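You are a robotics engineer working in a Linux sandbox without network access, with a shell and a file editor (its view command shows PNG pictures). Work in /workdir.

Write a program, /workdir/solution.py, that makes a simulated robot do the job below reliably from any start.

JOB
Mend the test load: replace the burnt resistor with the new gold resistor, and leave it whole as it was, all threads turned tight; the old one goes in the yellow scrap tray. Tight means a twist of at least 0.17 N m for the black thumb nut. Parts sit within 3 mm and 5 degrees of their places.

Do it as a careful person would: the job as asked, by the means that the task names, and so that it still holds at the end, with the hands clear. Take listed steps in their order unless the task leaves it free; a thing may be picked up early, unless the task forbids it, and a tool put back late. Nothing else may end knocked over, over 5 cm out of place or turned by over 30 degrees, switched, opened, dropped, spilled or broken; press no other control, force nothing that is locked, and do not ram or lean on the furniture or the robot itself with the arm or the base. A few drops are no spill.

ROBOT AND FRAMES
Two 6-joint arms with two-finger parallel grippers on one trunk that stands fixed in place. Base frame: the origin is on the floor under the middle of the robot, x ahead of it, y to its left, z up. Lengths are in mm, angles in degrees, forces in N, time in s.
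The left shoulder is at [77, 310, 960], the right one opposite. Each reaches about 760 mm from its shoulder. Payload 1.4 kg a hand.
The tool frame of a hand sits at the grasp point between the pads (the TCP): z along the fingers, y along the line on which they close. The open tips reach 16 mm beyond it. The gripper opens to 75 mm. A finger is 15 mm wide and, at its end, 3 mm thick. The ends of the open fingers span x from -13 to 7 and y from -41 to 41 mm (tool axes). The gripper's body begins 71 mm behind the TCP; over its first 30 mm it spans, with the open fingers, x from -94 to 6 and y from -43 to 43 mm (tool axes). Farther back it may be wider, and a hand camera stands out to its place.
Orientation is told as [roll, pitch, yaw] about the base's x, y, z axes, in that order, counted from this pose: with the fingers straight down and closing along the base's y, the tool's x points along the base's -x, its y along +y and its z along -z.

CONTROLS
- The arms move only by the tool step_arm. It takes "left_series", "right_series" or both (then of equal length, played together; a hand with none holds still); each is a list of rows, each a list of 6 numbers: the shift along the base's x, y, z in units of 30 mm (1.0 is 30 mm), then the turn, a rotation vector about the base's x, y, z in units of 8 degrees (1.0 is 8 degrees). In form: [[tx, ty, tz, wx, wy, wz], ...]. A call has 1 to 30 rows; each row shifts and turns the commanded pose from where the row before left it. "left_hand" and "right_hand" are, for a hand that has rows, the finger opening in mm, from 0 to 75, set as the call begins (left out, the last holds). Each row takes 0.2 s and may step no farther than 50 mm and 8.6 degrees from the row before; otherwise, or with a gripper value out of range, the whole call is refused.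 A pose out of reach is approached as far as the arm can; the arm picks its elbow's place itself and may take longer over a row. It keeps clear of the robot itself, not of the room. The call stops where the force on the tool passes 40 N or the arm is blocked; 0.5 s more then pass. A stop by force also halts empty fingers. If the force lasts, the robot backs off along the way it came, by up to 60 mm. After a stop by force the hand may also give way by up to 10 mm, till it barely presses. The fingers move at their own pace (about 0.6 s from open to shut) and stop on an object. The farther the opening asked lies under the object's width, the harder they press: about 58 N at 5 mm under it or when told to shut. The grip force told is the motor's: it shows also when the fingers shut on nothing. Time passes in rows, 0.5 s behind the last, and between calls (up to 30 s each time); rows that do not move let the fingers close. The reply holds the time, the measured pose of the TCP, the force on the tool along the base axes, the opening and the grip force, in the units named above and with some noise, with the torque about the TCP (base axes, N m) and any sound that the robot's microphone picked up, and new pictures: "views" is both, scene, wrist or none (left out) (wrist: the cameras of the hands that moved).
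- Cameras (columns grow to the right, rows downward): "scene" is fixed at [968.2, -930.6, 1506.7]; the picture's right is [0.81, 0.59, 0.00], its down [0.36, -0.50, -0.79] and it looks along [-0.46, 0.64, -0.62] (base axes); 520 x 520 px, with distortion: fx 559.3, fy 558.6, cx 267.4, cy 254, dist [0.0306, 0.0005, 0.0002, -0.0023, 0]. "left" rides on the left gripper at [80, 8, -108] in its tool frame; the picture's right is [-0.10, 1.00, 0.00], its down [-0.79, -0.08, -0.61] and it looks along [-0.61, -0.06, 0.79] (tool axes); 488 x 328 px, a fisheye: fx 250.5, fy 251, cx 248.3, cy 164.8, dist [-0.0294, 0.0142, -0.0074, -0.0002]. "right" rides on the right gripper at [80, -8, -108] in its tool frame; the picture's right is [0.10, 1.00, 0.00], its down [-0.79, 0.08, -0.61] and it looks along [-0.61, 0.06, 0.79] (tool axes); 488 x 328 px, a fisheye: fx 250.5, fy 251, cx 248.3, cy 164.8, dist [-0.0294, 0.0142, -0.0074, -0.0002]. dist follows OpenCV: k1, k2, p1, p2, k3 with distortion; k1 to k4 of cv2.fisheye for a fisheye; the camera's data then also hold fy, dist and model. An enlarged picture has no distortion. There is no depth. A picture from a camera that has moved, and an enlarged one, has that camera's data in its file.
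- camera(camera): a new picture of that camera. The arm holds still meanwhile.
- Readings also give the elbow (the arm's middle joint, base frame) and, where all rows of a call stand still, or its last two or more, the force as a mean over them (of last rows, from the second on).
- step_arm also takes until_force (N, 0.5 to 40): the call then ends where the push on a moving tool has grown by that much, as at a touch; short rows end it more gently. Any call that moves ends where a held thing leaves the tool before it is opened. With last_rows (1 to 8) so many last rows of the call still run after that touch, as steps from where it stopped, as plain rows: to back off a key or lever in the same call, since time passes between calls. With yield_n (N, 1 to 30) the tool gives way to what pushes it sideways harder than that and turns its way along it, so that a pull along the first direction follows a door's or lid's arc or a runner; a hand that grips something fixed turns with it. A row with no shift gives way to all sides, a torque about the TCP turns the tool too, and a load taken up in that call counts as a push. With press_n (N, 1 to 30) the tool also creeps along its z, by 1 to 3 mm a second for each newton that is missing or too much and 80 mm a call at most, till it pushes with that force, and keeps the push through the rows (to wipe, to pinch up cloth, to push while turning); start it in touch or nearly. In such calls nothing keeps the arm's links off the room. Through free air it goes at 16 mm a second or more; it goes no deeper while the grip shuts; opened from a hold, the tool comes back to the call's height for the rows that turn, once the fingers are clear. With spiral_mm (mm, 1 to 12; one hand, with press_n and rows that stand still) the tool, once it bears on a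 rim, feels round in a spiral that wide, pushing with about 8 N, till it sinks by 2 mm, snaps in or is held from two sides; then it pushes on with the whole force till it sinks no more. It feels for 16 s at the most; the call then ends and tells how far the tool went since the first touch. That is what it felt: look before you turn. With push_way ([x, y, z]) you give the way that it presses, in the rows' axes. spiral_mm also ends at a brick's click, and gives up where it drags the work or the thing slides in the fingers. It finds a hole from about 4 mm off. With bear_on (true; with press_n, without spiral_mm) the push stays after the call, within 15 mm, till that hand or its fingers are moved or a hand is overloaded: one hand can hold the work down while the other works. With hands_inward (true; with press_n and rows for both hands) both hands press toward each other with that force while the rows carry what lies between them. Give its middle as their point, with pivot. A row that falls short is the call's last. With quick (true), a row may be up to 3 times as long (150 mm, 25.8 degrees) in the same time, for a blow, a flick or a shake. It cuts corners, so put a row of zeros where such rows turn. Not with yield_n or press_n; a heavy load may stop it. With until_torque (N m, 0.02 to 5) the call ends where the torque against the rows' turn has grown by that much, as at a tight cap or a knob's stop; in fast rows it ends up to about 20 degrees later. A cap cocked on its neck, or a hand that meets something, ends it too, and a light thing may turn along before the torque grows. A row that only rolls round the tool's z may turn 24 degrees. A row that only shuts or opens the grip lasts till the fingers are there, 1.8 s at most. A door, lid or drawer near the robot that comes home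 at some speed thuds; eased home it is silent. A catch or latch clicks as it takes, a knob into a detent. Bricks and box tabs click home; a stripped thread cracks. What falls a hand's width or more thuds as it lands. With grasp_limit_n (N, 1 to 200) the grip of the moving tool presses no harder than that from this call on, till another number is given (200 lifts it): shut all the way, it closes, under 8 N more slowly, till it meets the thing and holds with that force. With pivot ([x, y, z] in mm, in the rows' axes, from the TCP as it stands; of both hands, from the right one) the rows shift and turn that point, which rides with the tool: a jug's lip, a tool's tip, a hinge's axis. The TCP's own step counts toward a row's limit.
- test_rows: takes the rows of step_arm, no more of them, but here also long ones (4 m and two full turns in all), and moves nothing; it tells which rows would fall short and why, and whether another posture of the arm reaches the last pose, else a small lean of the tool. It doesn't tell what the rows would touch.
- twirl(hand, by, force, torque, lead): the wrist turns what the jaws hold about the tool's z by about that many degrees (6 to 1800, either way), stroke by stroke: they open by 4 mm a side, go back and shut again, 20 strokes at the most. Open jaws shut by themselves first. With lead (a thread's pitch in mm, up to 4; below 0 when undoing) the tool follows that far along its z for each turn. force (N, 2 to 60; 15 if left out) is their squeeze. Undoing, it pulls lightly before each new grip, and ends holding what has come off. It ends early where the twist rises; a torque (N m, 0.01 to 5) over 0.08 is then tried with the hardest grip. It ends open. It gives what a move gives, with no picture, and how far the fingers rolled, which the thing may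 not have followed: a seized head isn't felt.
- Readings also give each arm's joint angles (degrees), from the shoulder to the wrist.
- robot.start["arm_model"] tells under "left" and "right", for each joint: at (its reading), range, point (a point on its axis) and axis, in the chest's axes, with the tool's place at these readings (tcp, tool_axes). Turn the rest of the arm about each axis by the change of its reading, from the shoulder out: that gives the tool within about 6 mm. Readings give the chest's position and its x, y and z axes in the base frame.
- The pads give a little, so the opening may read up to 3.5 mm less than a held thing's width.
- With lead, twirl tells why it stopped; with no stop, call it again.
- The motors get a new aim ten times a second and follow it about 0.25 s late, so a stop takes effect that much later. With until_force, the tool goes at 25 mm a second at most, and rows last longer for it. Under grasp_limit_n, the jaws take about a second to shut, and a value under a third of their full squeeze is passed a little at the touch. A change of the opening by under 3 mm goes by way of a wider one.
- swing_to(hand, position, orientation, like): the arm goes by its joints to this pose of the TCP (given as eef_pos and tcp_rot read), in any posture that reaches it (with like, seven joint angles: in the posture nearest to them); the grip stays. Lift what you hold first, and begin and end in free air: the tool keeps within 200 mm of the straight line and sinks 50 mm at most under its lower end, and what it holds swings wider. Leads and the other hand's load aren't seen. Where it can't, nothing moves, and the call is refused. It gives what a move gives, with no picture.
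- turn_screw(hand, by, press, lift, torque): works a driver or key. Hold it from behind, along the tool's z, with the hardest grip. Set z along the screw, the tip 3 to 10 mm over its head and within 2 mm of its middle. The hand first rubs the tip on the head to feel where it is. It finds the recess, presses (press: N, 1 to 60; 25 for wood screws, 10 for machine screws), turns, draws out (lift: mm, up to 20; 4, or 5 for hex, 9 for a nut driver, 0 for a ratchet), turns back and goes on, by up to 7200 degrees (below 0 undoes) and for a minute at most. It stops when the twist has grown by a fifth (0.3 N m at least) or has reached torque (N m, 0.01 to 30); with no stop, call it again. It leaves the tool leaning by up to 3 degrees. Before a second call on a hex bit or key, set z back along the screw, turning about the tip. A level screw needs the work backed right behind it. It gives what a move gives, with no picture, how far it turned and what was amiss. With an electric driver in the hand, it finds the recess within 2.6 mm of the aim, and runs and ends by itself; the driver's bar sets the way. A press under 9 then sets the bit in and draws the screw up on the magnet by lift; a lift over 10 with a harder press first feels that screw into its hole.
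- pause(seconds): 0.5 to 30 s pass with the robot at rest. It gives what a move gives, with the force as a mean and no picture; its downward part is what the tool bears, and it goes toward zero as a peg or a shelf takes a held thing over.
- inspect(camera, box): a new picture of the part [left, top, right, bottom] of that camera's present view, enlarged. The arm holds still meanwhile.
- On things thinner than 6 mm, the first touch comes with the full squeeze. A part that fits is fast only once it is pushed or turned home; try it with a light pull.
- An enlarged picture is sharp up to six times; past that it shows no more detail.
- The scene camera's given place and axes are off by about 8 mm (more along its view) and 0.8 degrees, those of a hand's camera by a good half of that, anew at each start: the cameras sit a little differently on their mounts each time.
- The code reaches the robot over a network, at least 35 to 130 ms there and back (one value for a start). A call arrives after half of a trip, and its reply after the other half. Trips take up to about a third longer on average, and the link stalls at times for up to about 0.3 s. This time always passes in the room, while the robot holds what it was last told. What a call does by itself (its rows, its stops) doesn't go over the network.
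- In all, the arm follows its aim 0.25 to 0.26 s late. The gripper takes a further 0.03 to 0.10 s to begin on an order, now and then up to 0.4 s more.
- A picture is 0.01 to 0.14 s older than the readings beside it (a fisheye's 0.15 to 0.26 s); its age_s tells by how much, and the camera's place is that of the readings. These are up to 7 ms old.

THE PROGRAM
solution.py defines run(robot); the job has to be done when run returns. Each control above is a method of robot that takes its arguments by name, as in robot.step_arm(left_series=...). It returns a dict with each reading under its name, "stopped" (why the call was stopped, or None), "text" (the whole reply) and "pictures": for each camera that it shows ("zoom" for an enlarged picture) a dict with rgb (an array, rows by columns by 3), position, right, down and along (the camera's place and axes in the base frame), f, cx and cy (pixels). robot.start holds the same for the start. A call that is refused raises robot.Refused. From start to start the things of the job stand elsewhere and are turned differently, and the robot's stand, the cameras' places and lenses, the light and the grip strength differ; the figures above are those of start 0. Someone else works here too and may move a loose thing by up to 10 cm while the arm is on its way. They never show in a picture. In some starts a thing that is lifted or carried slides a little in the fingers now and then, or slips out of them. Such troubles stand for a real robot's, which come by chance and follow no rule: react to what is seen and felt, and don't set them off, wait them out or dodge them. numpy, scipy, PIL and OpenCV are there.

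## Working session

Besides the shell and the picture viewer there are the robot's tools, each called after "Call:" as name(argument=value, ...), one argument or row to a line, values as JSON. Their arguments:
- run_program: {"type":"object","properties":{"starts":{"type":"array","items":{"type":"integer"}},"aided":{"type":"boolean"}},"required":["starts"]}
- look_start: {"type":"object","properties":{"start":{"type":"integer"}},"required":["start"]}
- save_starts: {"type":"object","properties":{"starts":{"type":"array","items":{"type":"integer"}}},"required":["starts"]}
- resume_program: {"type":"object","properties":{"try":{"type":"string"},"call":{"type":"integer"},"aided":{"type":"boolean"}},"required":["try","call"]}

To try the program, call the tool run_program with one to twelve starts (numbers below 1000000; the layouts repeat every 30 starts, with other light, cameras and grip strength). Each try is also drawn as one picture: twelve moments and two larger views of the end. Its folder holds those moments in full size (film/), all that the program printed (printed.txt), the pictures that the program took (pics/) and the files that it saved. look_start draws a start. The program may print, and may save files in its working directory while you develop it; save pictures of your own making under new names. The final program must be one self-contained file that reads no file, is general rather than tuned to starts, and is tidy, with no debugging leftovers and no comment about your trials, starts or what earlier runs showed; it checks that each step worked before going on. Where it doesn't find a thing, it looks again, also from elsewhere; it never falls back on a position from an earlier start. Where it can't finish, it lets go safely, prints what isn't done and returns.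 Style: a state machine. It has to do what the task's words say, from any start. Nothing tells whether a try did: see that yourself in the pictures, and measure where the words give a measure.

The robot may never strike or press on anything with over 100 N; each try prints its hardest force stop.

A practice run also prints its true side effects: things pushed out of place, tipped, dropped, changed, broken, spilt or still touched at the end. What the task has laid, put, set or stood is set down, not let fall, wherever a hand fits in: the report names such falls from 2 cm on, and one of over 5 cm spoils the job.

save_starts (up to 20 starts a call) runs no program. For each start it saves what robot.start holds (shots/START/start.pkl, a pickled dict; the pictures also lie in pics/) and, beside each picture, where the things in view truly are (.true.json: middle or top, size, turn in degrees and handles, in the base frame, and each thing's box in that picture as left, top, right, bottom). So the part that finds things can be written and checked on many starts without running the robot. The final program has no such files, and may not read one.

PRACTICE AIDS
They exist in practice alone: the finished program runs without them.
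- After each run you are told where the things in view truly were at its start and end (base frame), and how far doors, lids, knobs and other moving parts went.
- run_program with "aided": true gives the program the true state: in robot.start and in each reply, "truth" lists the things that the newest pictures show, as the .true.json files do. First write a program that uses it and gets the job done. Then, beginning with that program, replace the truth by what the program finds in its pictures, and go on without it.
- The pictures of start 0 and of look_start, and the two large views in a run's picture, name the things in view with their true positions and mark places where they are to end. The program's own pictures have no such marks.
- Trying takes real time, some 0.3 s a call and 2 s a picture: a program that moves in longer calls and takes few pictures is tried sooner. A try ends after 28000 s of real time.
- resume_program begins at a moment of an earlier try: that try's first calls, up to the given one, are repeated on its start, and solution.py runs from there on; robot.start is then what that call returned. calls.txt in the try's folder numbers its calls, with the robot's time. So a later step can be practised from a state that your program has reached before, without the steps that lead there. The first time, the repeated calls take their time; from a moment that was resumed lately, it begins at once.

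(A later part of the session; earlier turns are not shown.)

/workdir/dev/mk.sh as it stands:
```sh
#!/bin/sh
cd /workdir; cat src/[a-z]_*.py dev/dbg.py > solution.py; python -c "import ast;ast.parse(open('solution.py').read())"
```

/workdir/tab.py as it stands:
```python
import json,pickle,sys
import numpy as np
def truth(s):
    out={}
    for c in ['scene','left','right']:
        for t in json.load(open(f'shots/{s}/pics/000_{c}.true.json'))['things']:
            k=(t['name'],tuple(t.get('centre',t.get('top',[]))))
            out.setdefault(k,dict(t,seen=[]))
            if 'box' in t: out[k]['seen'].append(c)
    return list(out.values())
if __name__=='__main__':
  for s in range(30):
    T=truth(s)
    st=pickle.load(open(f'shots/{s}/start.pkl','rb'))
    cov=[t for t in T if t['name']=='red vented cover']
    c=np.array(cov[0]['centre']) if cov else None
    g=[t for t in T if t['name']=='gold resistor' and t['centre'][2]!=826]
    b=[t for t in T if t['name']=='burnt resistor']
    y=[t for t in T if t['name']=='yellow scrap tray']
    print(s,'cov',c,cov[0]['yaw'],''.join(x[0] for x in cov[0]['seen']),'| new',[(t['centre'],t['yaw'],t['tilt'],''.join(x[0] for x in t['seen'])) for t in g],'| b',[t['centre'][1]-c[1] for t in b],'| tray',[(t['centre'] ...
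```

```bash
cd /workdir && sed -i "s#f'shots/#f'/workdir/shots/#g" tab.py && cat tmp/x_start2/t.py && cat dev/mock.py
```

```text
import sys,types; sys.path.insert(0,'/workdir/dev')
import mock,lib
m=types.ModuleType('sol'); exec(compile(open('/workdir/solution.py').read(),'sol','exec'),m.__dict__)
for k,v in vars(m).items():
    if isinstance(v,m.Shape) or k in('Part','resting'): setattr(mock,k,v)
m._fit=mock.oracle
M=lib.M=mock.Mock(2); m.run(M)
"""kinematic mock with oracle fits: checks logic, reach and clearances"""
import sys; sys.path.insert(0,'/workdir/dev')
from lib import *
import lib, tab, traceback
rng=np.random.default_rng(0)
class Ob:
    def __init__(s,name,shape,place,col): s.name,s.shape,s.place,s.col=name,shape,place,np.array(col,float); s.fixed=None; s.turns=0
class Mock:
    class Refused(Exception): pass
    def __init__(s,n,verbose=False):
        s.start=pickle.load(open(f'/workdir/shots/{n}/start.pkl','rb')); T=tab.truth(n); s.verbose=verbose
        c=np.array([t for t in T if t['name']=='red vented cover'][0]['centre']); s.W=W=flat(c[0],c[1],800)
        g=[t for t in T if t['name']=='gold resistor' and t['centre'][2]!=826][0]; y=[t for t in T if t['name']=='yellow scrap tray']
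        R=rot([0,0,g['yaw']+90])
        if g['tilt']>45: R=R@rot([90*(1 if n%4 else -1),0,0])
        elif g['tilt']:
            out=np.array([-1,0,0]) if g['centre'][0]-c[0]<-60 else np.array([1,0,0]) if g['centre'][0]-c[0]>60 else np.array([0,1,0])
            R=rot(np.cross(UP,out)*g['tilt'])@R
        G,K=(220,170,40),(30,30,30)
        s.obs=[Ob('nutL',NUT,W@flat(0,72,55),K),Ob('nutR',NUT,W@flat(0,-72,55),K),Ob('cover',COVER,W@flat(0,0,52),(210,70,60)),Ob('sink',SINK,W@flat(0,0,36),K),
               Ob('burnt',BURNT,W@flat(0,0,16),(60,48,35)),Ob('spare',RESISTOR,pose(np.array(g['centre'])-10*R[:,2],R),G),
               Ob('tray',Shape(TRAY.solids+[Prism(rectangle(0,0,120,90),0,4)]),flat(*y[0]['centre'][:2],808,y[0]['yaw']+90) if y else W@flat(0,-175,8),(230,200,30))]
        s.O={o.name:o for o in s.obs}
        for k in('nutL','nutR'): s.O[k].fixed='thread'
        s.O['burnt'].fixed='snap'
        s.static=[Ob('case',case_shape(()),W,(150,150,155)),Ob('board',BOARD,W,(80,170,165))]+[Ob('gold',RESISTOR,W@flat(0,y,16),G) for y in(-42,42)]
        s.ch={k:Chain(s.start,k) for k in('left','right')}; s.cmd={k:s.ch[k].tool.copy() for k in s.ch}; s.tool=dict(s.cmd); s.q={k:s.ch[k].zero.copy() for k in s.ch}
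        s.mount=inverse(s.ch['left'].tool)@camera_pose(s.start['pictures']['left']); s.w=75.; s.held=None; s.t=0; s.n=0; s.pics=0; s.mz=0; s.bad=set(); s.mingap=(99,'')
        s.lens=View(s.start['pictures']['left'],0)
    def reply(s,**k):
        s.n+=1; r=dict(stopped=None,text='',clock=s.t,**k)
        for a in s.ch:
            T=s.tool[a]; y,l,ro=hand_angles(T); q=np.zeros(7); q[MOVING_JOINTS]=s.q[a]
            r.update({a+'_eef_pos':T[:3,3],a+'_tcp_rot':[ro,-l,y],a+'_joint angles':q,a+'_width':s.w,a+'_grip_force':20*(s.held is not None),a+'_wrist_force':[0,0,0],a+'_moment':[0,0,s.mz]})
        return r
    def support(s,o,P):
        L=inverse(s.W)@P; x,y=L[:2,3]
        if abs(x)<3 and o.name.startswith('nut') and abs(abs(y)-72)<3: return 861
        if abs(x)<3 and abs(y)<3: return 800+{'cover':52,'sink':36,'spare':16,'burnt':16}[o.name]
        if (abs((inverse(s.O['tray'].place)@P)[:2,3])<[57,42]).all(): return s.O['tray'].place[2,3]+4
        return 808 if abs(x+10)<85 and abs(y)<235 else 800
    def step_arm(s,left_series=None,right_series=None,left_hand=None,quick=False,grasp_limit_n=None):
        a='left' if left_series else 'right'; rows=np.array(left_series or right_series)*np.repeat([30,8],3)
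        assert len(rows)<=30
        for r in rows:
            if length(r[:3])>50*(3 if quick else 1) or length(r[3:])>8.6*(3 if quick else 1): raise Exception(f'row too long {r}')
        if left_hand is not None:
            if left_hand>0 and s.held:
                o=s.held; s.held=None
                if not o.fixed:
                    p=Part('',o.shape,0,0); p.place=o.place; up=resting(p)[:3,2]; m=apply(o.place,o.shape.corners.mean(0)); ax=np.cross(up,UP)
                    if length(ax)>1e-6: o.place=about(m,unit(ax)*np.degrees(np.arcsin(length(ax))))@o.place
                    fall=apply(o.place,o.shape.corners)[:,2].min()-s.support(o,o.place); o.place=raised(o.place,-fall)
                    if fall>3: s.bad.add(f'fall {o.name} {fall:.0f}')
            if left_hand>0 or not s.held: s.w=left_hand
            if left_hand==0 and not s.held:
                T=s.tool['left']; g=apply(T,GRIP_POINT); o=min(s.obs[:6],key=lambda o:o.shape.gaps(apply(inverse(o.place),[g]))[0])
                if o.shape.gaps(apply(inverse(o.place),[g]))[0]<0:
                    s.held=o; s.rel=inverse(T)@o.place; s.w=np.ptp(apply(s.rel,o.shape.solids[-1].corners)[:,1])
        for r in rows:
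            s.t+=.2; old=s.tool[a]; s.cmd[a]=moved(s.cmd[a],r); qc=s.ch[a].solve(s.cmd[a],s.q[a]); T=s.ch[a].place(np.clip(s.q[a],qc-JOINT_DRAG*.9,qc+JOINT_DRAG*.9)); o=s.held if a=='left' else None
            if o:
                P=T@s.rel
                if o.fixed=='thread':
                    d=wrap(heading(T)-heading(old)); s.mz=0
                    o.turns+=d/360
                    if o.turns<0: s.mz=min(-o.turns*360*.03,.5); o.turns=max(o.turns,-.1)
                    z=855+np.clip(o.turns,0,6); side=length(P[:2,3]-o.place[:2,3])
                    if side>2.5: s.bad.add(f'nut pushed {side:.0f}')
                    o.place=flat(*o.place[:2,3],z)
                    if o.turns>6: o.fixed=None
                    else: T=raised(T,z-P[2,3])
                elif o.fixed=='snap':
                    if P[2,3]-816>5: o.fixed=None
                    else: T=raised(T,816-P[2,3])
                if not o.fixed:
                    d=s.support(o,P)-apply(P,o.shape.corners)[:,2].min()
                    if d>0 and (d<25 and not(o.name=='spare' and s.support(o,P)==808 and tilt(P)>8 and tilt(P)<18)): T=raised(T,d)
                    o.place=T@s.rel
                    if o.name.startswith('nut') and s.support(o,P)==861 and d>-.1 and wrap(heading(T)-heading(old))<-2: o.fixed='thread'; o.turns=6
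                    if o.name=='spare' and s.support(o,P)==816 and d>5: o.fixed='snap'
            q=s.ch[a].solve(T,s.q[a]); assert q is not None
            if (q<s.ch[a].limits[:,0]).any() or (q>s.ch[a].limits[:,1]).any(): s.bad.add('limit '+a)
            s.q[a]=q; s.tool[a]=T
            if a=='left':
                pts=apply(T,hand_probes(round(s.w))); pts=pts[pts[:,2]<900]
                if len(pts):
                    for b in s.obs+s.static:
                        if b is s.held: continue
                        g=b.shape.gaps(apply(inverse(b.place),pts)).min()
                        if g<s.mingap[0]: s.mingap=(round(g,1),b.name,s.n)
                    if pts[:,2].min()<800: s.bad.add('table')
        s.t+=.6
        return s.reply()
    def render(s,pic,size):
        C=s.tool['left']@s.mount; pic=dict(pic,position=C[:3,3],right=C[:3,0],down=C[:3,1],along=C[:3,2],rgb=np.zeros((*size,3),np.uint8))
        v=View(pic,s.w); v.camera=C; px=np.stack(np.meshgrid(np.arange(size[1]),np.arange(size[0])),-1).reshape(-1,2)
        G=v.on_plane(px,800); D=G-v.eye; t=np.ones(len(px)); col=np.tile([90.,86,80],(len(px),1))
        for o in s.obs+s.static:
            back=inverse(o.place); e=apply(back,v.eye)
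            for so in o.shape.solids:
                u=v.project(apply(o.place,Shape([so]).probes(30))); I=np.flatnonzero(((px>=u.min(0)-3)&(px<=u.max(0)+3)).all(1))
                d=D[I]@back[:3,:3].T; rate=d@so.planes[:,:3].T; out=so.planes[:,:3]@e+so.planes[:,3]; cr=-out/np.where(abs(rate)<1e-9,1e-9,rate)
                en=np.where(rate<0,cr,0).max(1); le=np.where(rate>=0,cr,9).min(1); hit=(en<le)&(en<t[I]); J=I[hit]; t[J]=en[hit]; col[J]=o.col
                if o.shape is RESISTOR:
                    p=e+d[hit]*en[hit,None]; ink=(p[:,2]>19.9)&(abs(p[:,1])<4)&(np.sin(p[:,0]*.6+(p[:,0]/14)**2+p[:,1]*.3)>.3)&(p[:,0]<12); col[J[ink]]*=.3
        pic['rgb']=col.reshape(*size,3).astype(np.uint8); s.pics+=1; return pic
    def camera(s,camera): return s.reply(pictures={camera:s.render(s.start['pictures']['left'],(328,488))})
    def inspect(s,camera,box):
        l=s.lens; assert box[2]>box[0] and box[3]>box[1] and min(box)>=0
        u=(np.array([[box[0],box[1]],[box[2],box[3]],[box[0],box[3]],[box[2],box[1]]])-l.centre)/l.focal; r=np.hypot(*u.T)[:,None]+1e-9; u=u/r*np.tan(np.minimum(r,1.1))
        f=200/np.ptp(u,axis=0).max(); return s.reply(pictures={'zoom':s.render(dict(f=f,cx=-u[:,0].min()*f,cy=-u[:,1].min()*f),tuple((np.ptp(u,axis=0)*f+1).astype(int)[::-1]))})
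def oracle(self,shape,guess,spread,others=(),search=0,turn=0,reach=1.5):
    M=lib.M; info=np.diag([100.]*6)
    if not shape.solids: return Fit(np.eye(4),1.,50,info)
    toV=self.camera@inverse(M.tool['left']@M.mount)
    if len(shape.solids)>8: cands=[M.W]
    else: cands=[o.place for o in M.obs if o.shape is shape or (shape is BLOCK and o.name=='spare') or (shape is TRAY_OUTLINE and o.name=='tray')]
    out=[]
    for P in cands:
        P=toV@P
        if shape is NUT: alts=[P@flat(0,0,0,heading(guess)-heading(P))]
        elif shape is BLOCK: alts=[rolled(P,a,b) for a in(0,90,180,270) for b in(0,180)]
        else: alts=[P,P@flat(0,0,0,180)]
        out+=alts
    P=min(out,key=lambda P:length(difference(guess,P)))
    d=difference(guess,P); n=len(self.visible_edges(shape,P,others))
    if length(d[:3])>search+reach+12 or length(d[3:])>30: return Fit(guess,0.,0,info*0)
    return Fit(moved(P,rng.normal(0,1,6)*.05),.9,n,info)
View.fit=oracle
def one(n,verbose):
    M=lib.M=Mock(n); t0=time.time(); job=Job(M); trace=[]
    orig=job.finish
    for name in [k for k,f in vars(Job).items() if callable(f) and k in('approach','carry','let_go','recover','tighten')]:
        def w(f=getattr(job,name),name=name):
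            r=f()
            if name=='carry': trace.append(f"{job.part.name[:5]}>{job.goal[:2,3].round().astype(int)}{heading(job.goal):.0f}/{hand_angles(job.goal@inverse(job.part.hold))[:2].round().astype(int)}")
            if name=='tighten': trace.append(f'swing{job.swing.high-job.swing.low:.0f}' if job.swing else '')
            if verbose: print(name,M.n,job.agenda[0].words)
            return r
        setattr(job,name,w)
    try: job.run()
    except Exception: traceback.print_exc()
    L={o.name:inverse(M.W)@o.place for o in M.obs}
    print(n,'calls',M.n,'pics',M.pics,'t',round(M.t),'cpu',round(time.time()-t0),M.bad,M.mingap,'spare',L['spare'][:3,3].round(1),round(heading(L['spare'])),'nuts',[round(M.O[k].turns,2) for k in('nutL','nutR')]); print('   ',' '.join(trace),flush=True)
if __name__=='__main__':
    for n in sys.argv[1:]:
        if n!='v': one(int(n),'v' in sys.argv)
```

```bash
cd /workdir && sh dev/mk.sh && cd tmp/x_start2 && time python t.py 2>&1 | tail -20; tail -5 log.txt; ls ckpt | head -5; ls ckpt | wc -l
```

```text
The test load is mended.
[716 924.8000000000546] STATE withdraw | take the hand clear tries 0.25
[717 927.000000000055]    travel.go at [-60.6  37.4 190. ] [-42.  16.   0.] err [ 0.1  0.4 -0.   0.1 -0.   0.1] F [0 0 0] M [0.   0.   0.39] w 44.0 0
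[717 927.000000000055] PRINT The test load is mended.
[717 927.000000000055] STATE finish | take the hand clear tries 0.25
[717 927.000000000055] TRUTH []
0000_begin.pkl
0000_make_room.pkl
0001_begin.pkl
0001_find_case.pkl
0001_finish.pkl
138
real	0m23.429s
user	0m31.832s
sys	0m0.260s
```

Call:
run_program(
  starts=[2,6,10,14],
  aided=true,
)

```text
start 2: the program ran to its end; ended at 1990 s after 1832 calls; force stops 1, the hardest at 40 N; side effects: none; picture: runs/012_start2/film.png
truly, at the start (base frame, mm): black heat sink middle [410.0, 0.0, 844.0], turned -90.0 degrees; red vented cover middle [410.0, 0.0, 864.0], turned -90.0 degrees; gold resistor middle [410.0, 42.0, 826.0], turned -90.0 degrees; gold resistor middle [365.0, 167.0, 818.0], turned 99.0 degrees; gold resistor middle [410.0, -42.0, 826.0], turned -90.0 degrees; black thumb nut middle [410.0, 72.0, 863.0], turned -90.0 degrees; black thumb nut middle [410.0, -72.0, 863.0], turned -90.0 degrees; scrap tray top [410.0, -175.0, 812.0], turned -90.0 degrees; yellow scrap tray middle [410.0, -175.0, 821.0], turned -90.0 degrees; test load case middle [410.0, 0.0, 835.0], turned -90.0 degrees; teal kit board middle [400.0, 0.0, 806.0], turned -90.0 degrees; tester contact arm middle [600.0, 444.0, 834.0], turned to -40.0 degrees (shut -40.0, open 0.0); coin cell tester middle [590.0, 420.0, 811.0], turned -90.0 degrees; coin cell marked A middle [565.0, 300.0, 802.0], turned 30.0 degrees; coin cell marked B middle [553.0, 264.0, 802.0], turned 30.0 degrees; coin cell marked C middle [565.0, 228.0, 802.0], turned 30.0 degrees
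truly, at the end (base frame, mm): black heat sink middle [413.0, -1.0, 844.0], turned -90.0 degrees; red vented cover middle [414.0, -2.0, 864.0], turned -90.0 degrees; gold resistor middle [413.0, 40.0, 826.0], turned -90.0 degrees; gold resistor middle [413.0, -2.0, 826.0], turned -91.0 degrees; gold resistor middle [413.0, -44.0, 826.0], turned -90.0 degrees; black thumb nut middle [330.0, 7.0, 815.0], turned 9.0 degrees; black thumb nut middle [344.0, 46.0, 815.0], turned -10.0 degrees; burnt resistor middle [415.0, -183.0, 822.0], turned -150.0 degrees; scrap tray top [413.0, -176.0, 812.0], turned -90.0 degrees; test load case middle [413.0, -2.0, 835.0], turned -90.0 degrees; teal kit board middle [403.0, -1.0, 806.0], turned -90.0 degrees; yellow scrap tray middle [413.0, -176.0, 821.0], turned -90.0 degrees; coin cell marked C middle [565.0, 228.0, 802.0], turned 30.0 degrees; coin cell marked B middle [553.0, 264.0, 802.0], turned 30.0 degrees; test load leaflet middle [389.0, -589.0, 933.0], turned -88.0 degrees; dark red radio development board middle [698.0, 4.0, 808.0], turned 2.0 degrees
truly, parts that move: tester contact arm turns from -40 (shut) to 0 (open) degrees: -40 at the start, -40 to -40 on the way, -40 at the end; power source slide switch slides from 0 (shut) to 3 (open) mm: 0 at the start, 0 to 0 on the way, 0 at the end; BTN1 button slides from 0 (shut) to 1 (open) mm: -0 at the start, -0 to -0 on the way, -0 at the end; BTN0 button slides from 0 (shut) to 1 (open) mm: -0 at the start, -0 to -0 on the way, -0 at the end
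Could not fit the new resistor: the resistor does not snap in
Could not fit the new resistor: the resistor does not snap in
Could not fit the new resistor: the resistor does not snap in
Could not fit the new resistor: the arm was stopped: stopped in row 2 (left hand): the force on the tool passed its limit at 40 N (the readings are from after the stop); the commanded pose is now the measured one
Could not fit the new resistor: the new resistor does not come into line
Could not fit the new resistor: the resistor does not snap in
Could not fit the heat sink: the heat sink does not come into line
Could not fit the heat sink: the heat sink does not come into line
Could not fit the heat sink: the heat sink does not come into line
Could not fit the cover: the cover does not come into line
Could not fit the cover: the cover does not come into line
Could not fit the left thumb nut: the left thumb nut does not come into line
Could not fit the left thumb nut: the left thumb nut does not come into line
Could not fit the left thumb nut: row 1 steps farther than a row can; nothing moved
Could not fit the left thumb nut: the left thumb nut does not come into line
Could not fit the left thumb nut: the thread does not take
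Could not fit the left thumb nut: the left thumb nut does not come into line
Could not fit the left thumb nut: the left thumb nut does not come into line
Not done: fit the left thumb nut; fit the right thumb nut; take the hand clear

start 6: the program ran to its end; ended at 813 s after 676 calls; force stops 0; side effects: none; picture: runs/012_start6/film.png
truly, at the start (base frame, mm): black heat sink middle [460.0, 150.0, 844.0], turned -90.0 degrees; red vented cover middle [460.0, 150.0, 864.0], turned -90.0 degrees; gold resistor middle [460.0, 192.0, 826.0], turned -90.0 degrees; gold resistor middle [508.0, 359.0, 818.0], turned -86.0 degrees; gold resistor middle [460.0, 108.0, 826.0], turned -90.0 degrees; black thumb nut middle [460.0, 222.0, 863.0], turned -90.0 degrees; black thumb nut middle [460.0, 78.0, 863.0], turned -90.0 degrees; burnt resistor middle [460.0, 150.0, 826.0], turned -90.0 degrees; scrap tray top [460.0, -25.0, 812.0], turned -90.0 degrees; test load leaflet middle [428.0, -441.0, 933.0], turned -92.0 degrees; test load case middle [460.0, 150.0, 835.0], turned -90.0 degrees; teal kit board middle [450.0, 150.0, 806.0], turned -90.0 degrees; flux pen middle [576.0, -235.0, 806.0], turned -88.0 degrees; yellow scrap tray middle [460.0, -25.0, 821.0], turned -90.0 degrees; blue heat mat middle [650.0, -235.0, 801.0], turned -90.0 degrees; blue repair board middle [655.0, -235.0, 804.0], turned -90.0 degrees
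truly, at the end (base frame, mm): black heat sink middle [437.0, 281.0, 816.0], turned 0.0 degrees; red vented cover middle [451.0, 494.0, 812.0], turned -90.0 degrees; gold resistor middle [462.0, 191.0, 826.0], turned -90.0 degrees; gold resistor middle [411.0, 350.0, 818.0], turned -90.0 degrees; gold resistor middle [462.0, 107.0, 826.0], turned -90.0 degrees; black thumb nut middle [385.0, 151.0, 815.0], turned 9.0 degrees; black thumb nut middle [386.0, 203.0, 815.0], turned 58.0 degrees; burnt resistor middle [465.0, -26.0, 822.0], turned -135.0 degrees; scrap tray top [461.0, -26.0, 812.0], turned -90.0 degrees; test load leaflet middle [428.0, -441.0, 933.0], turned -92.0 degrees; test load case middle [462.0, 149.0, 835.0], turned -90.0 degrees; teal kit board middle [451.0, 150.0, 806.0], turned -90.0 degrees; coin cell marked B middle [603.0, 414.0, 802.0], turned 30.0 degrees; coin cell marked C middle [615.0, 378.0, 802.0], turned 30.0 degrees; coin cell marked A middle [615.0, 450.0, 802.0], turned 30.0 degrees; flux pen middle [576.0, -235.0, 806.0], turned -88.0 degrees
truly, parts that move: BTN0 button slides from 0 (shut) to 1 (open) mm: -0 at the start, -0 to -0 on the way, -0 at the end; tester contact arm turns from -40 (shut) to 0 (open) degrees: -40 at the start, -40 to -40 on the way, -40 at the end; power source slide switch slides from 0 (shut) to 3 (open) mm: 0 at the start, 0 to 0 on the way, 0 at the end
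Could not fit the new resistor: the new resistor does not come into line
Could not fit the new resistor: the new resistor does not come into line
Could not fit the new resistor: the new resistor does not come into line
Could not fit the new resistor: the resistor does not snap in
Could not fit the new resistor: the resistor does not snap in
Could not fit the new resistor: the resistor does not snap in
Could not fit the new resistor: the resistor does not snap in
Not done: fit the new resistor; fit the heat sink; fit the cover; fit the left thumb nut; fit the right thumb nut; take the hand clear

start 10: the program ran to its end; ended at 901 s after 725 calls; force stops 0; side effects: none; picture: runs/012_start10/film.png
truly, at the start (base frame, mm): black heat sink middle [360.0, 100.0, 844.0], turned -90.0 degrees; red vented cover middle [360.0, 100.0, 864.0], turned -90.0 degrees; gold resistor middle [360.0, 142.0, 826.0], turned -90.0 degrees; gold resistor middle [288.0, 320.0, 818.0], turned -78.0 degrees; black thumb nut middle [360.0, 172.0, 863.0], turned -90.0 degrees; black thumb nut middle [360.0, 28.0, 863.0], turned -90.0 degrees; burnt resistor middle [360.0, 100.0, 826.0], turned -90.0 degrees; scrap tray top [360.0, -75.0, 812.0], turned -90.0 degrees; flux pen middle [476.0, -285.0, 806.0], turned -88.0 degrees; blue heat mat middle [550.0, -285.0, 801.0], turned -90.0 degrees; blue repair board middle [555.0, -285.0, 804.0], turned -90.0 degrees; flux brush middle [531.0, -153.0, 806.0], turned -10.0 degrees; clogged fume filter middle [680.0, -272.0, 882.0], turned -90.0 degrees; soldering iron cord middle [608.0, -453.0, 807.0]; fume fan middle [700.0, -272.0, 869.0], turned -90.0 degrees; alcohol dispenser middle [640.0, -135.0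, 842.0], turned -90.0 degrees
truly, at the end (base frame, mm): black heat sink middle [340.0, 231.0, 816.0], turned 0.0 degrees; red vented cover middle [366.0, 449.0, 812.0], turned -90.0 degrees; gold resistor middle [363.0, 141.0, 826.0], turned -90.0 degrees; gold resistor middle [290.0, 312.0, 818.0], turned -150.0 degrees; gold resistor middle [363.0, 57.0, 826.0], turned -90.0 degrees; black thumb nut middle [285.0, 102.0, 815.0], turned 0.0 degrees; black thumb nut middle [282.0, 149.0, 815.0], turned 16.0 degrees; burnt resistor middle [366.0, -82.0, 822.0], turned -135.0 degrees; scrap tray top [362.0, -76.0, 812.0], turned -90.0 degrees; flux pen middle [476.0, -285.0, 806.0], turned -88.0 degrees; blue heat mat middle [550.0, -285.0, 801.0], turned -90.0 degrees; blue repair board middle [555.0, -285.0, 804.0], turned -90.0 degrees; flux brush middle [531.0, -153.0, 806.0], turned -10.0 degrees; clogged fume filter middle [680.0, -272.0, 882.0], turned -90.0 degrees; soldering iron cord middle [608.0, -453.0, 807.0]; fume fan middle [700.0, -272.0, 869.0], turned -90.0 degrees
Could not put the burnt resistor in the scrap tray: the fingers do not hold the burnt resistor
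Could not fit the new resistor: the new resistor does not come into line
Could not fit the new resistor: the resistor does not snap in
Could not fit the new resistor: the new resistor does not come into line
Could not fit the new resistor: the new resistor does not come into line
Could not fit the new resistor: the resistor does not snap in
Could not fit the new resistor: the resistor does not snap in
Could not fit the new resistor: the resistor does not snap in
Not done: fit the new resistor; fit the heat sink; fit the cover; fit the left thumb nut; fit the right thumb nut; take the hand clear

start 14: the program ran to its end; ended at 752 s after 626 calls; force stops 0; side effects: none; picture: runs/012_start14/film.png
truly, at the start (base frame, mm): black heat sink middle [360.0, 100.0, 844.0], turned -90.0 degrees; red vented cover middle [360.0, 100.0, 864.0], turned -90.0 degrees; gold resistor middle [260.0, 123.0, 817.0], turned -94.0 degrees; black thumb nut middle [360.0, 172.0, 863.0], turned -90.0 degrees; black thumb nut middle [360.0, 28.0, 863.0], turned -90.0 degrees; burnt resistor middle [360.0, 100.0, 826.0], turned -90.0 degrees; scrap tray top [360.0, -75.0, 812.0], turned -90.0 degrees; flux pen middle [476.0, -285.0, 806.0], turned -88.0 degrees; blue heat mat middle [550.0, -285.0, 801.0], turned -90.0 degrees; blue repair board middle [555.0, -285.0, 804.0], turned -90.0 degrees; flux brush middle [531.0, -153.0, 806.0], turned -10.0 degrees; clogged fume filter middle [680.0, -272.0, 882.0], turned -90.0 degrees; test load leaflet middle [344.0, -421.0, 933.0], turned -90.0 degrees; soldering iron cord middle [608.0, -453.0, 807.0]; fume fan middle [700.0, -272.0, 869.0], turned -90.0 degrees; alcohol dispenser middle [640.0, -135.0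, 842.0], turned -90.0 degrees
truly, at the end (base frame, mm): black heat sink middle [364.0, 531.0, 808.0], turned -1.0 degrees; red vented cover middle [354.0, 252.0, 820.0], turned 179.0 degrees; gold resistor middle [360.0, 141.0, 826.0], turned -90.0 degrees; gold resistor middle [303.0, 364.0, 810.0], turned -90.0 degrees; gold resistor middle [360.0, 57.0, 826.0], turned -90.0 degrees; black thumb nut middle [287.0, 72.0, 815.0], turned 31.0 degrees; black thumb nut middle [286.0, 170.0, 815.0], turned 27.0 degrees; burnt resistor middle [362.0, -78.0, 822.0], turned -135.0 degrees; scrap tray top [360.0, -75.0, 812.0], turned -90.0 degrees; flux pen middle [476.0, -285.0, 806.0], turned -88.0 degrees; blue heat mat middle [550.0, -285.0, 801.0], turned -90.0 degrees; blue repair board middle [555.0, -285.0, 804.0], turned -90.0 degrees; flux brush middle [531.0, -153.0, 806.0], turned -10.0 degrees; clogged fume filter middle [680.0, -272.0, 882.0], turned -90.0 degrees; test load leaflet middle [344.0, -421.0, 933.0], turned -90.0 degrees; soldering iron cord middle [608.0, -453.0, 807.0]
truly, parts that move: tester contact arm turns from -40 (shut) to 0 (open) degrees: -40 at the start, -40 to -40 on the way, -40 at the end
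Could not fit the new resistor: the new resistor does not come into line
Could not fit the new resistor: the resistor does not snap in
Could not fit the new resistor: the resistor does not snap in
Could not fit the new resistor: the new resistor does not come into line
Could not fit the new resistor: the new resistor does not come into line
Could not fit the new resistor: the new resistor does not come into line
Could not fit the new resistor: the resistor does not snap in
Not done: fit the new resistor; fit the heat sink; fit the cover; fit the left thumb nut; fit the right thumb nut; take the hand clear
```

```bash
cd /workdir && grep -E "STATE|PRINT|SOUND|STOP" runs/012_start14/log.txt | cut -c1-110 | grep -v "STATE begin" | awk '{print}' | head -120
```

```text
[0 0] STATE make_room | move the right hand out of the way tries 0.25
[0 0] STATE finish | move the right hand out of the way tries 0.25
[0 0] STATE find_case | find the case tries 0.25
[2 1.4] STATE finish | find the case tries 0.25
[2 1.4] STATE calibrate | calibrate hand and camera tries 0.25
[12 15.9] STATE finish | calibrate hand and camera tries 0.25
[12 15.9] STATE survey | find the scrap tray and the new resistor tries 0.25
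[18 21.4] STATE finish | find the scrap tray and the new resistor tries 0.25
[18 21.4] STATE take_out | take off the left thumb nut tries 0.25
[23 25.7] STATE unscrew | take off the left thumb nut tries 0.25
[73 156.2] STATE carry | take off the left thumb nut tries 0.25
[75 160.4] STATE set_down | take off the left thumb nut tries 0.25
[84 168.5] STATE let_go | take off the left thumb nut tries 0.25
[87 172.1] STATE take_out | take off the left thumb nut tries 0.5
[89 174.9] STATE finish | take off the left thumb nut tries 0.5
[89 174.9] STATE take_out | take off the right thumb nut tries 0.25
[94 179.3] STATE unscrew | take off the right thumb nut tries 0.25
[144 307.6] STATE carry | take off the right thumb nut tries 0.25
[146 311.8] STATE set_down | take off the right thumb nut tries 0.25
[155 319.9] STATE let_go | take off the right thumb nut tries 0.25
[158 323.5] STATE take_out | take off the right thumb nut tries 0.5
[160 325.1] STATE finish | take off the right thumb nut tries 0.5
[160 325.1] STATE take_out | take off the cover tries 0.25
[165 329.9] STATE plan_hold | take off the cover tries 0.25
[165 329.9] STATE approach | take off the cover tries 0.25
[169 334.7] STATE grasp | take off the cover tries 0.25
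[174 341.4] STATE lift | take off the cover tries 0.25
[180 347.7] STATE carry | take off the cover tries 0.25
[182 352.2] STATE set_down | take off the cover tries 0.25
[192 361.4] STATE let_go | take off the cover tries 0.25
[195 364.9] STATE take_out | take off the cover tries 0.5
[197 368.7] STATE finish | take off the cover tries 0.5
[197 368.7] STATE find_burnt | find the burnt resistor tries 0.25
[199 371.1] STATE finish | find the burnt resistor tries 0.25
[199 371.1] STATE take_out | take out the heat sink tries 0.25
[204 376.3] STATE plan_hold | take out the heat sink tries 0.25
[204 376.3] STATE approach | take out the heat sink tries 0.25
[208 382.4] STATE grasp | take out the heat sink tries 0.25
[213 389.1] STATE lift | take out the heat sink tries 0.25
[223 399.4] STATE carry | take out the heat sink tries 0.25
[225 404.0] STATE set_down | take out the heat sink tries 0.25
[232 410.2] STATE let_go | take out the heat sink tries 0.25
[235 413.8] STATE take_out | take out the heat sink tries 0.5
[237 416.4] STATE finish | take out the heat sink tries 0.5
[237 416.4] STATE read_labels | read the labels tries 0.25
[239 420.4] STATE finish | read the labels tries 0.25
[239 420.4] STATE scrap | put the burnt resistor in the scrap tray tries 0.25
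[241 422.7] STATE plan_hold | put the burnt resistor in the scrap tray tries 0.25
[241 422.7] STATE approach | put the burnt resistor in the scrap tray tries 0.25
[245 427.4] STATE grasp | put the burnt resistor in the scrap tray tries 0.25
[250 434.1] STATE lift | put the burnt resistor in the scrap tray tries 0.25
[251 435.1] SOUND pop
[255 439.5] STATE carry | put the burnt resistor in the scrap tray tries 0.25
[258 444.6] STATE set_down | put the burnt resistor in the scrap tray tries 0.25
[266 451.9] STATE let_go | put the burnt resistor in the scrap tray tries 0.25
[269 455.3] STATE scrap | put the burnt resistor in the scrap tray tries 0.5
[273 458.0] STATE finish | put the burnt resistor in the scrap tray tries 0.5
[273 458.0] STATE put_in | fit the new resistor tries 0.25
[275 460.8] STATE approach | fit the new resistor tries 0.25
[279 465.4] STATE grasp | fit the new resistor tries 0.25
[284 472.0] STATE lift | fit the new resistor tries 0.25
[287 475.4] STATE carry | fit the new resistor tries 0.25
[289 478.1] STATE insert | fit the new resistor tries 0.25
[310 488.8] PRINT Could not fit the new resistor: the new resistor does not come into line
[310 488.8] STATE recover | fit the new resistor tries 1.25
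[315 493.5] STATE carry | fit the new resistor tries 1.25
[317 494.8] STATE insert | fit the new resistor tries 1.25
[336 506.7] SOUND snap
[338 508.7] STATE press_home | fit the new resistor tries 1.25
[344 514.5] SOUND pop
[385 554.8] PRINT Could not fit the new resistor: the resistor does not snap in
[385 554.8] STATE recover | fit the new resistor tries 2.25
[390 559.6] STATE carry | fit the new resistor tries 2.25
[392 560.9] STATE insert | fit the new resistor tries 2.25
[408 571.1] SOUND snap
[410 573.1] STATE press_home | fit the new resistor tries 2.25
[417 579.9] SOUND pop
[426 588.9] SOUND snap
[435 597.6] SOUND pop
[446 608.5] SOUND snap
[453 615.3] SOUND pop
[458 620.3] PRINT Could not fit the new resistor: the resistor does not snap in
[458 620.3] STATE recover | fit the new resistor tries 3.25
[463 625.1] STATE carry | fit the new resistor tries 3.25
[465 626.3] STATE insert | fit the new resistor tries 3.25
[486 637.2] PRINT Could not fit the new resistor: the new resistor does not come into line
[486 637.2] STATE recover | fit the new resistor tries 4.25
[491 641.9] STATE carry | fit the new resistor tries 4.25
[493 643.2] STATE insert | fit the new resistor tries 4.25
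[514 653.9] PRINT Could not fit the new resistor: the new resistor does not come into line
[514 653.9] STATE recover | fit the new resistor tries 5.25
[519 658.7] STATE carry | fit the new resistor tries 5.25
[521 659.9] STATE insert | fit the new resistor tries 5.25
[542 670.4] PRINT Could not fit the new resistor: the new resistor does not come into line
[542 670.4] STATE recover | fit the new resistor tries 6.25
[547 675.1] STATE carry | fit the new resistor tries 6.25
[549 676.4] STATE insert | fit the new resistor tries 6.25
[562 684.9] SOUND snap
[564 686.9] STATE press_home | fit the new resistor tries 6.25
[571 693.6] SOUND pop
[581 703.6] SOUND snap
[589 711.3] SOUND pop
[599 721.5] SOUND snap
[607 729.2] SOUND pop
[612 734.3] PRINT Could not fit the new resistor: the resistor does not snap in
[612 734.3] STATE give_up | fit the new resistor tries 7.25
[626 752.1] PRINT Not done: fit the new resistor; fit the heat sink; fit the cover; fit the left thumb nut; fi
```

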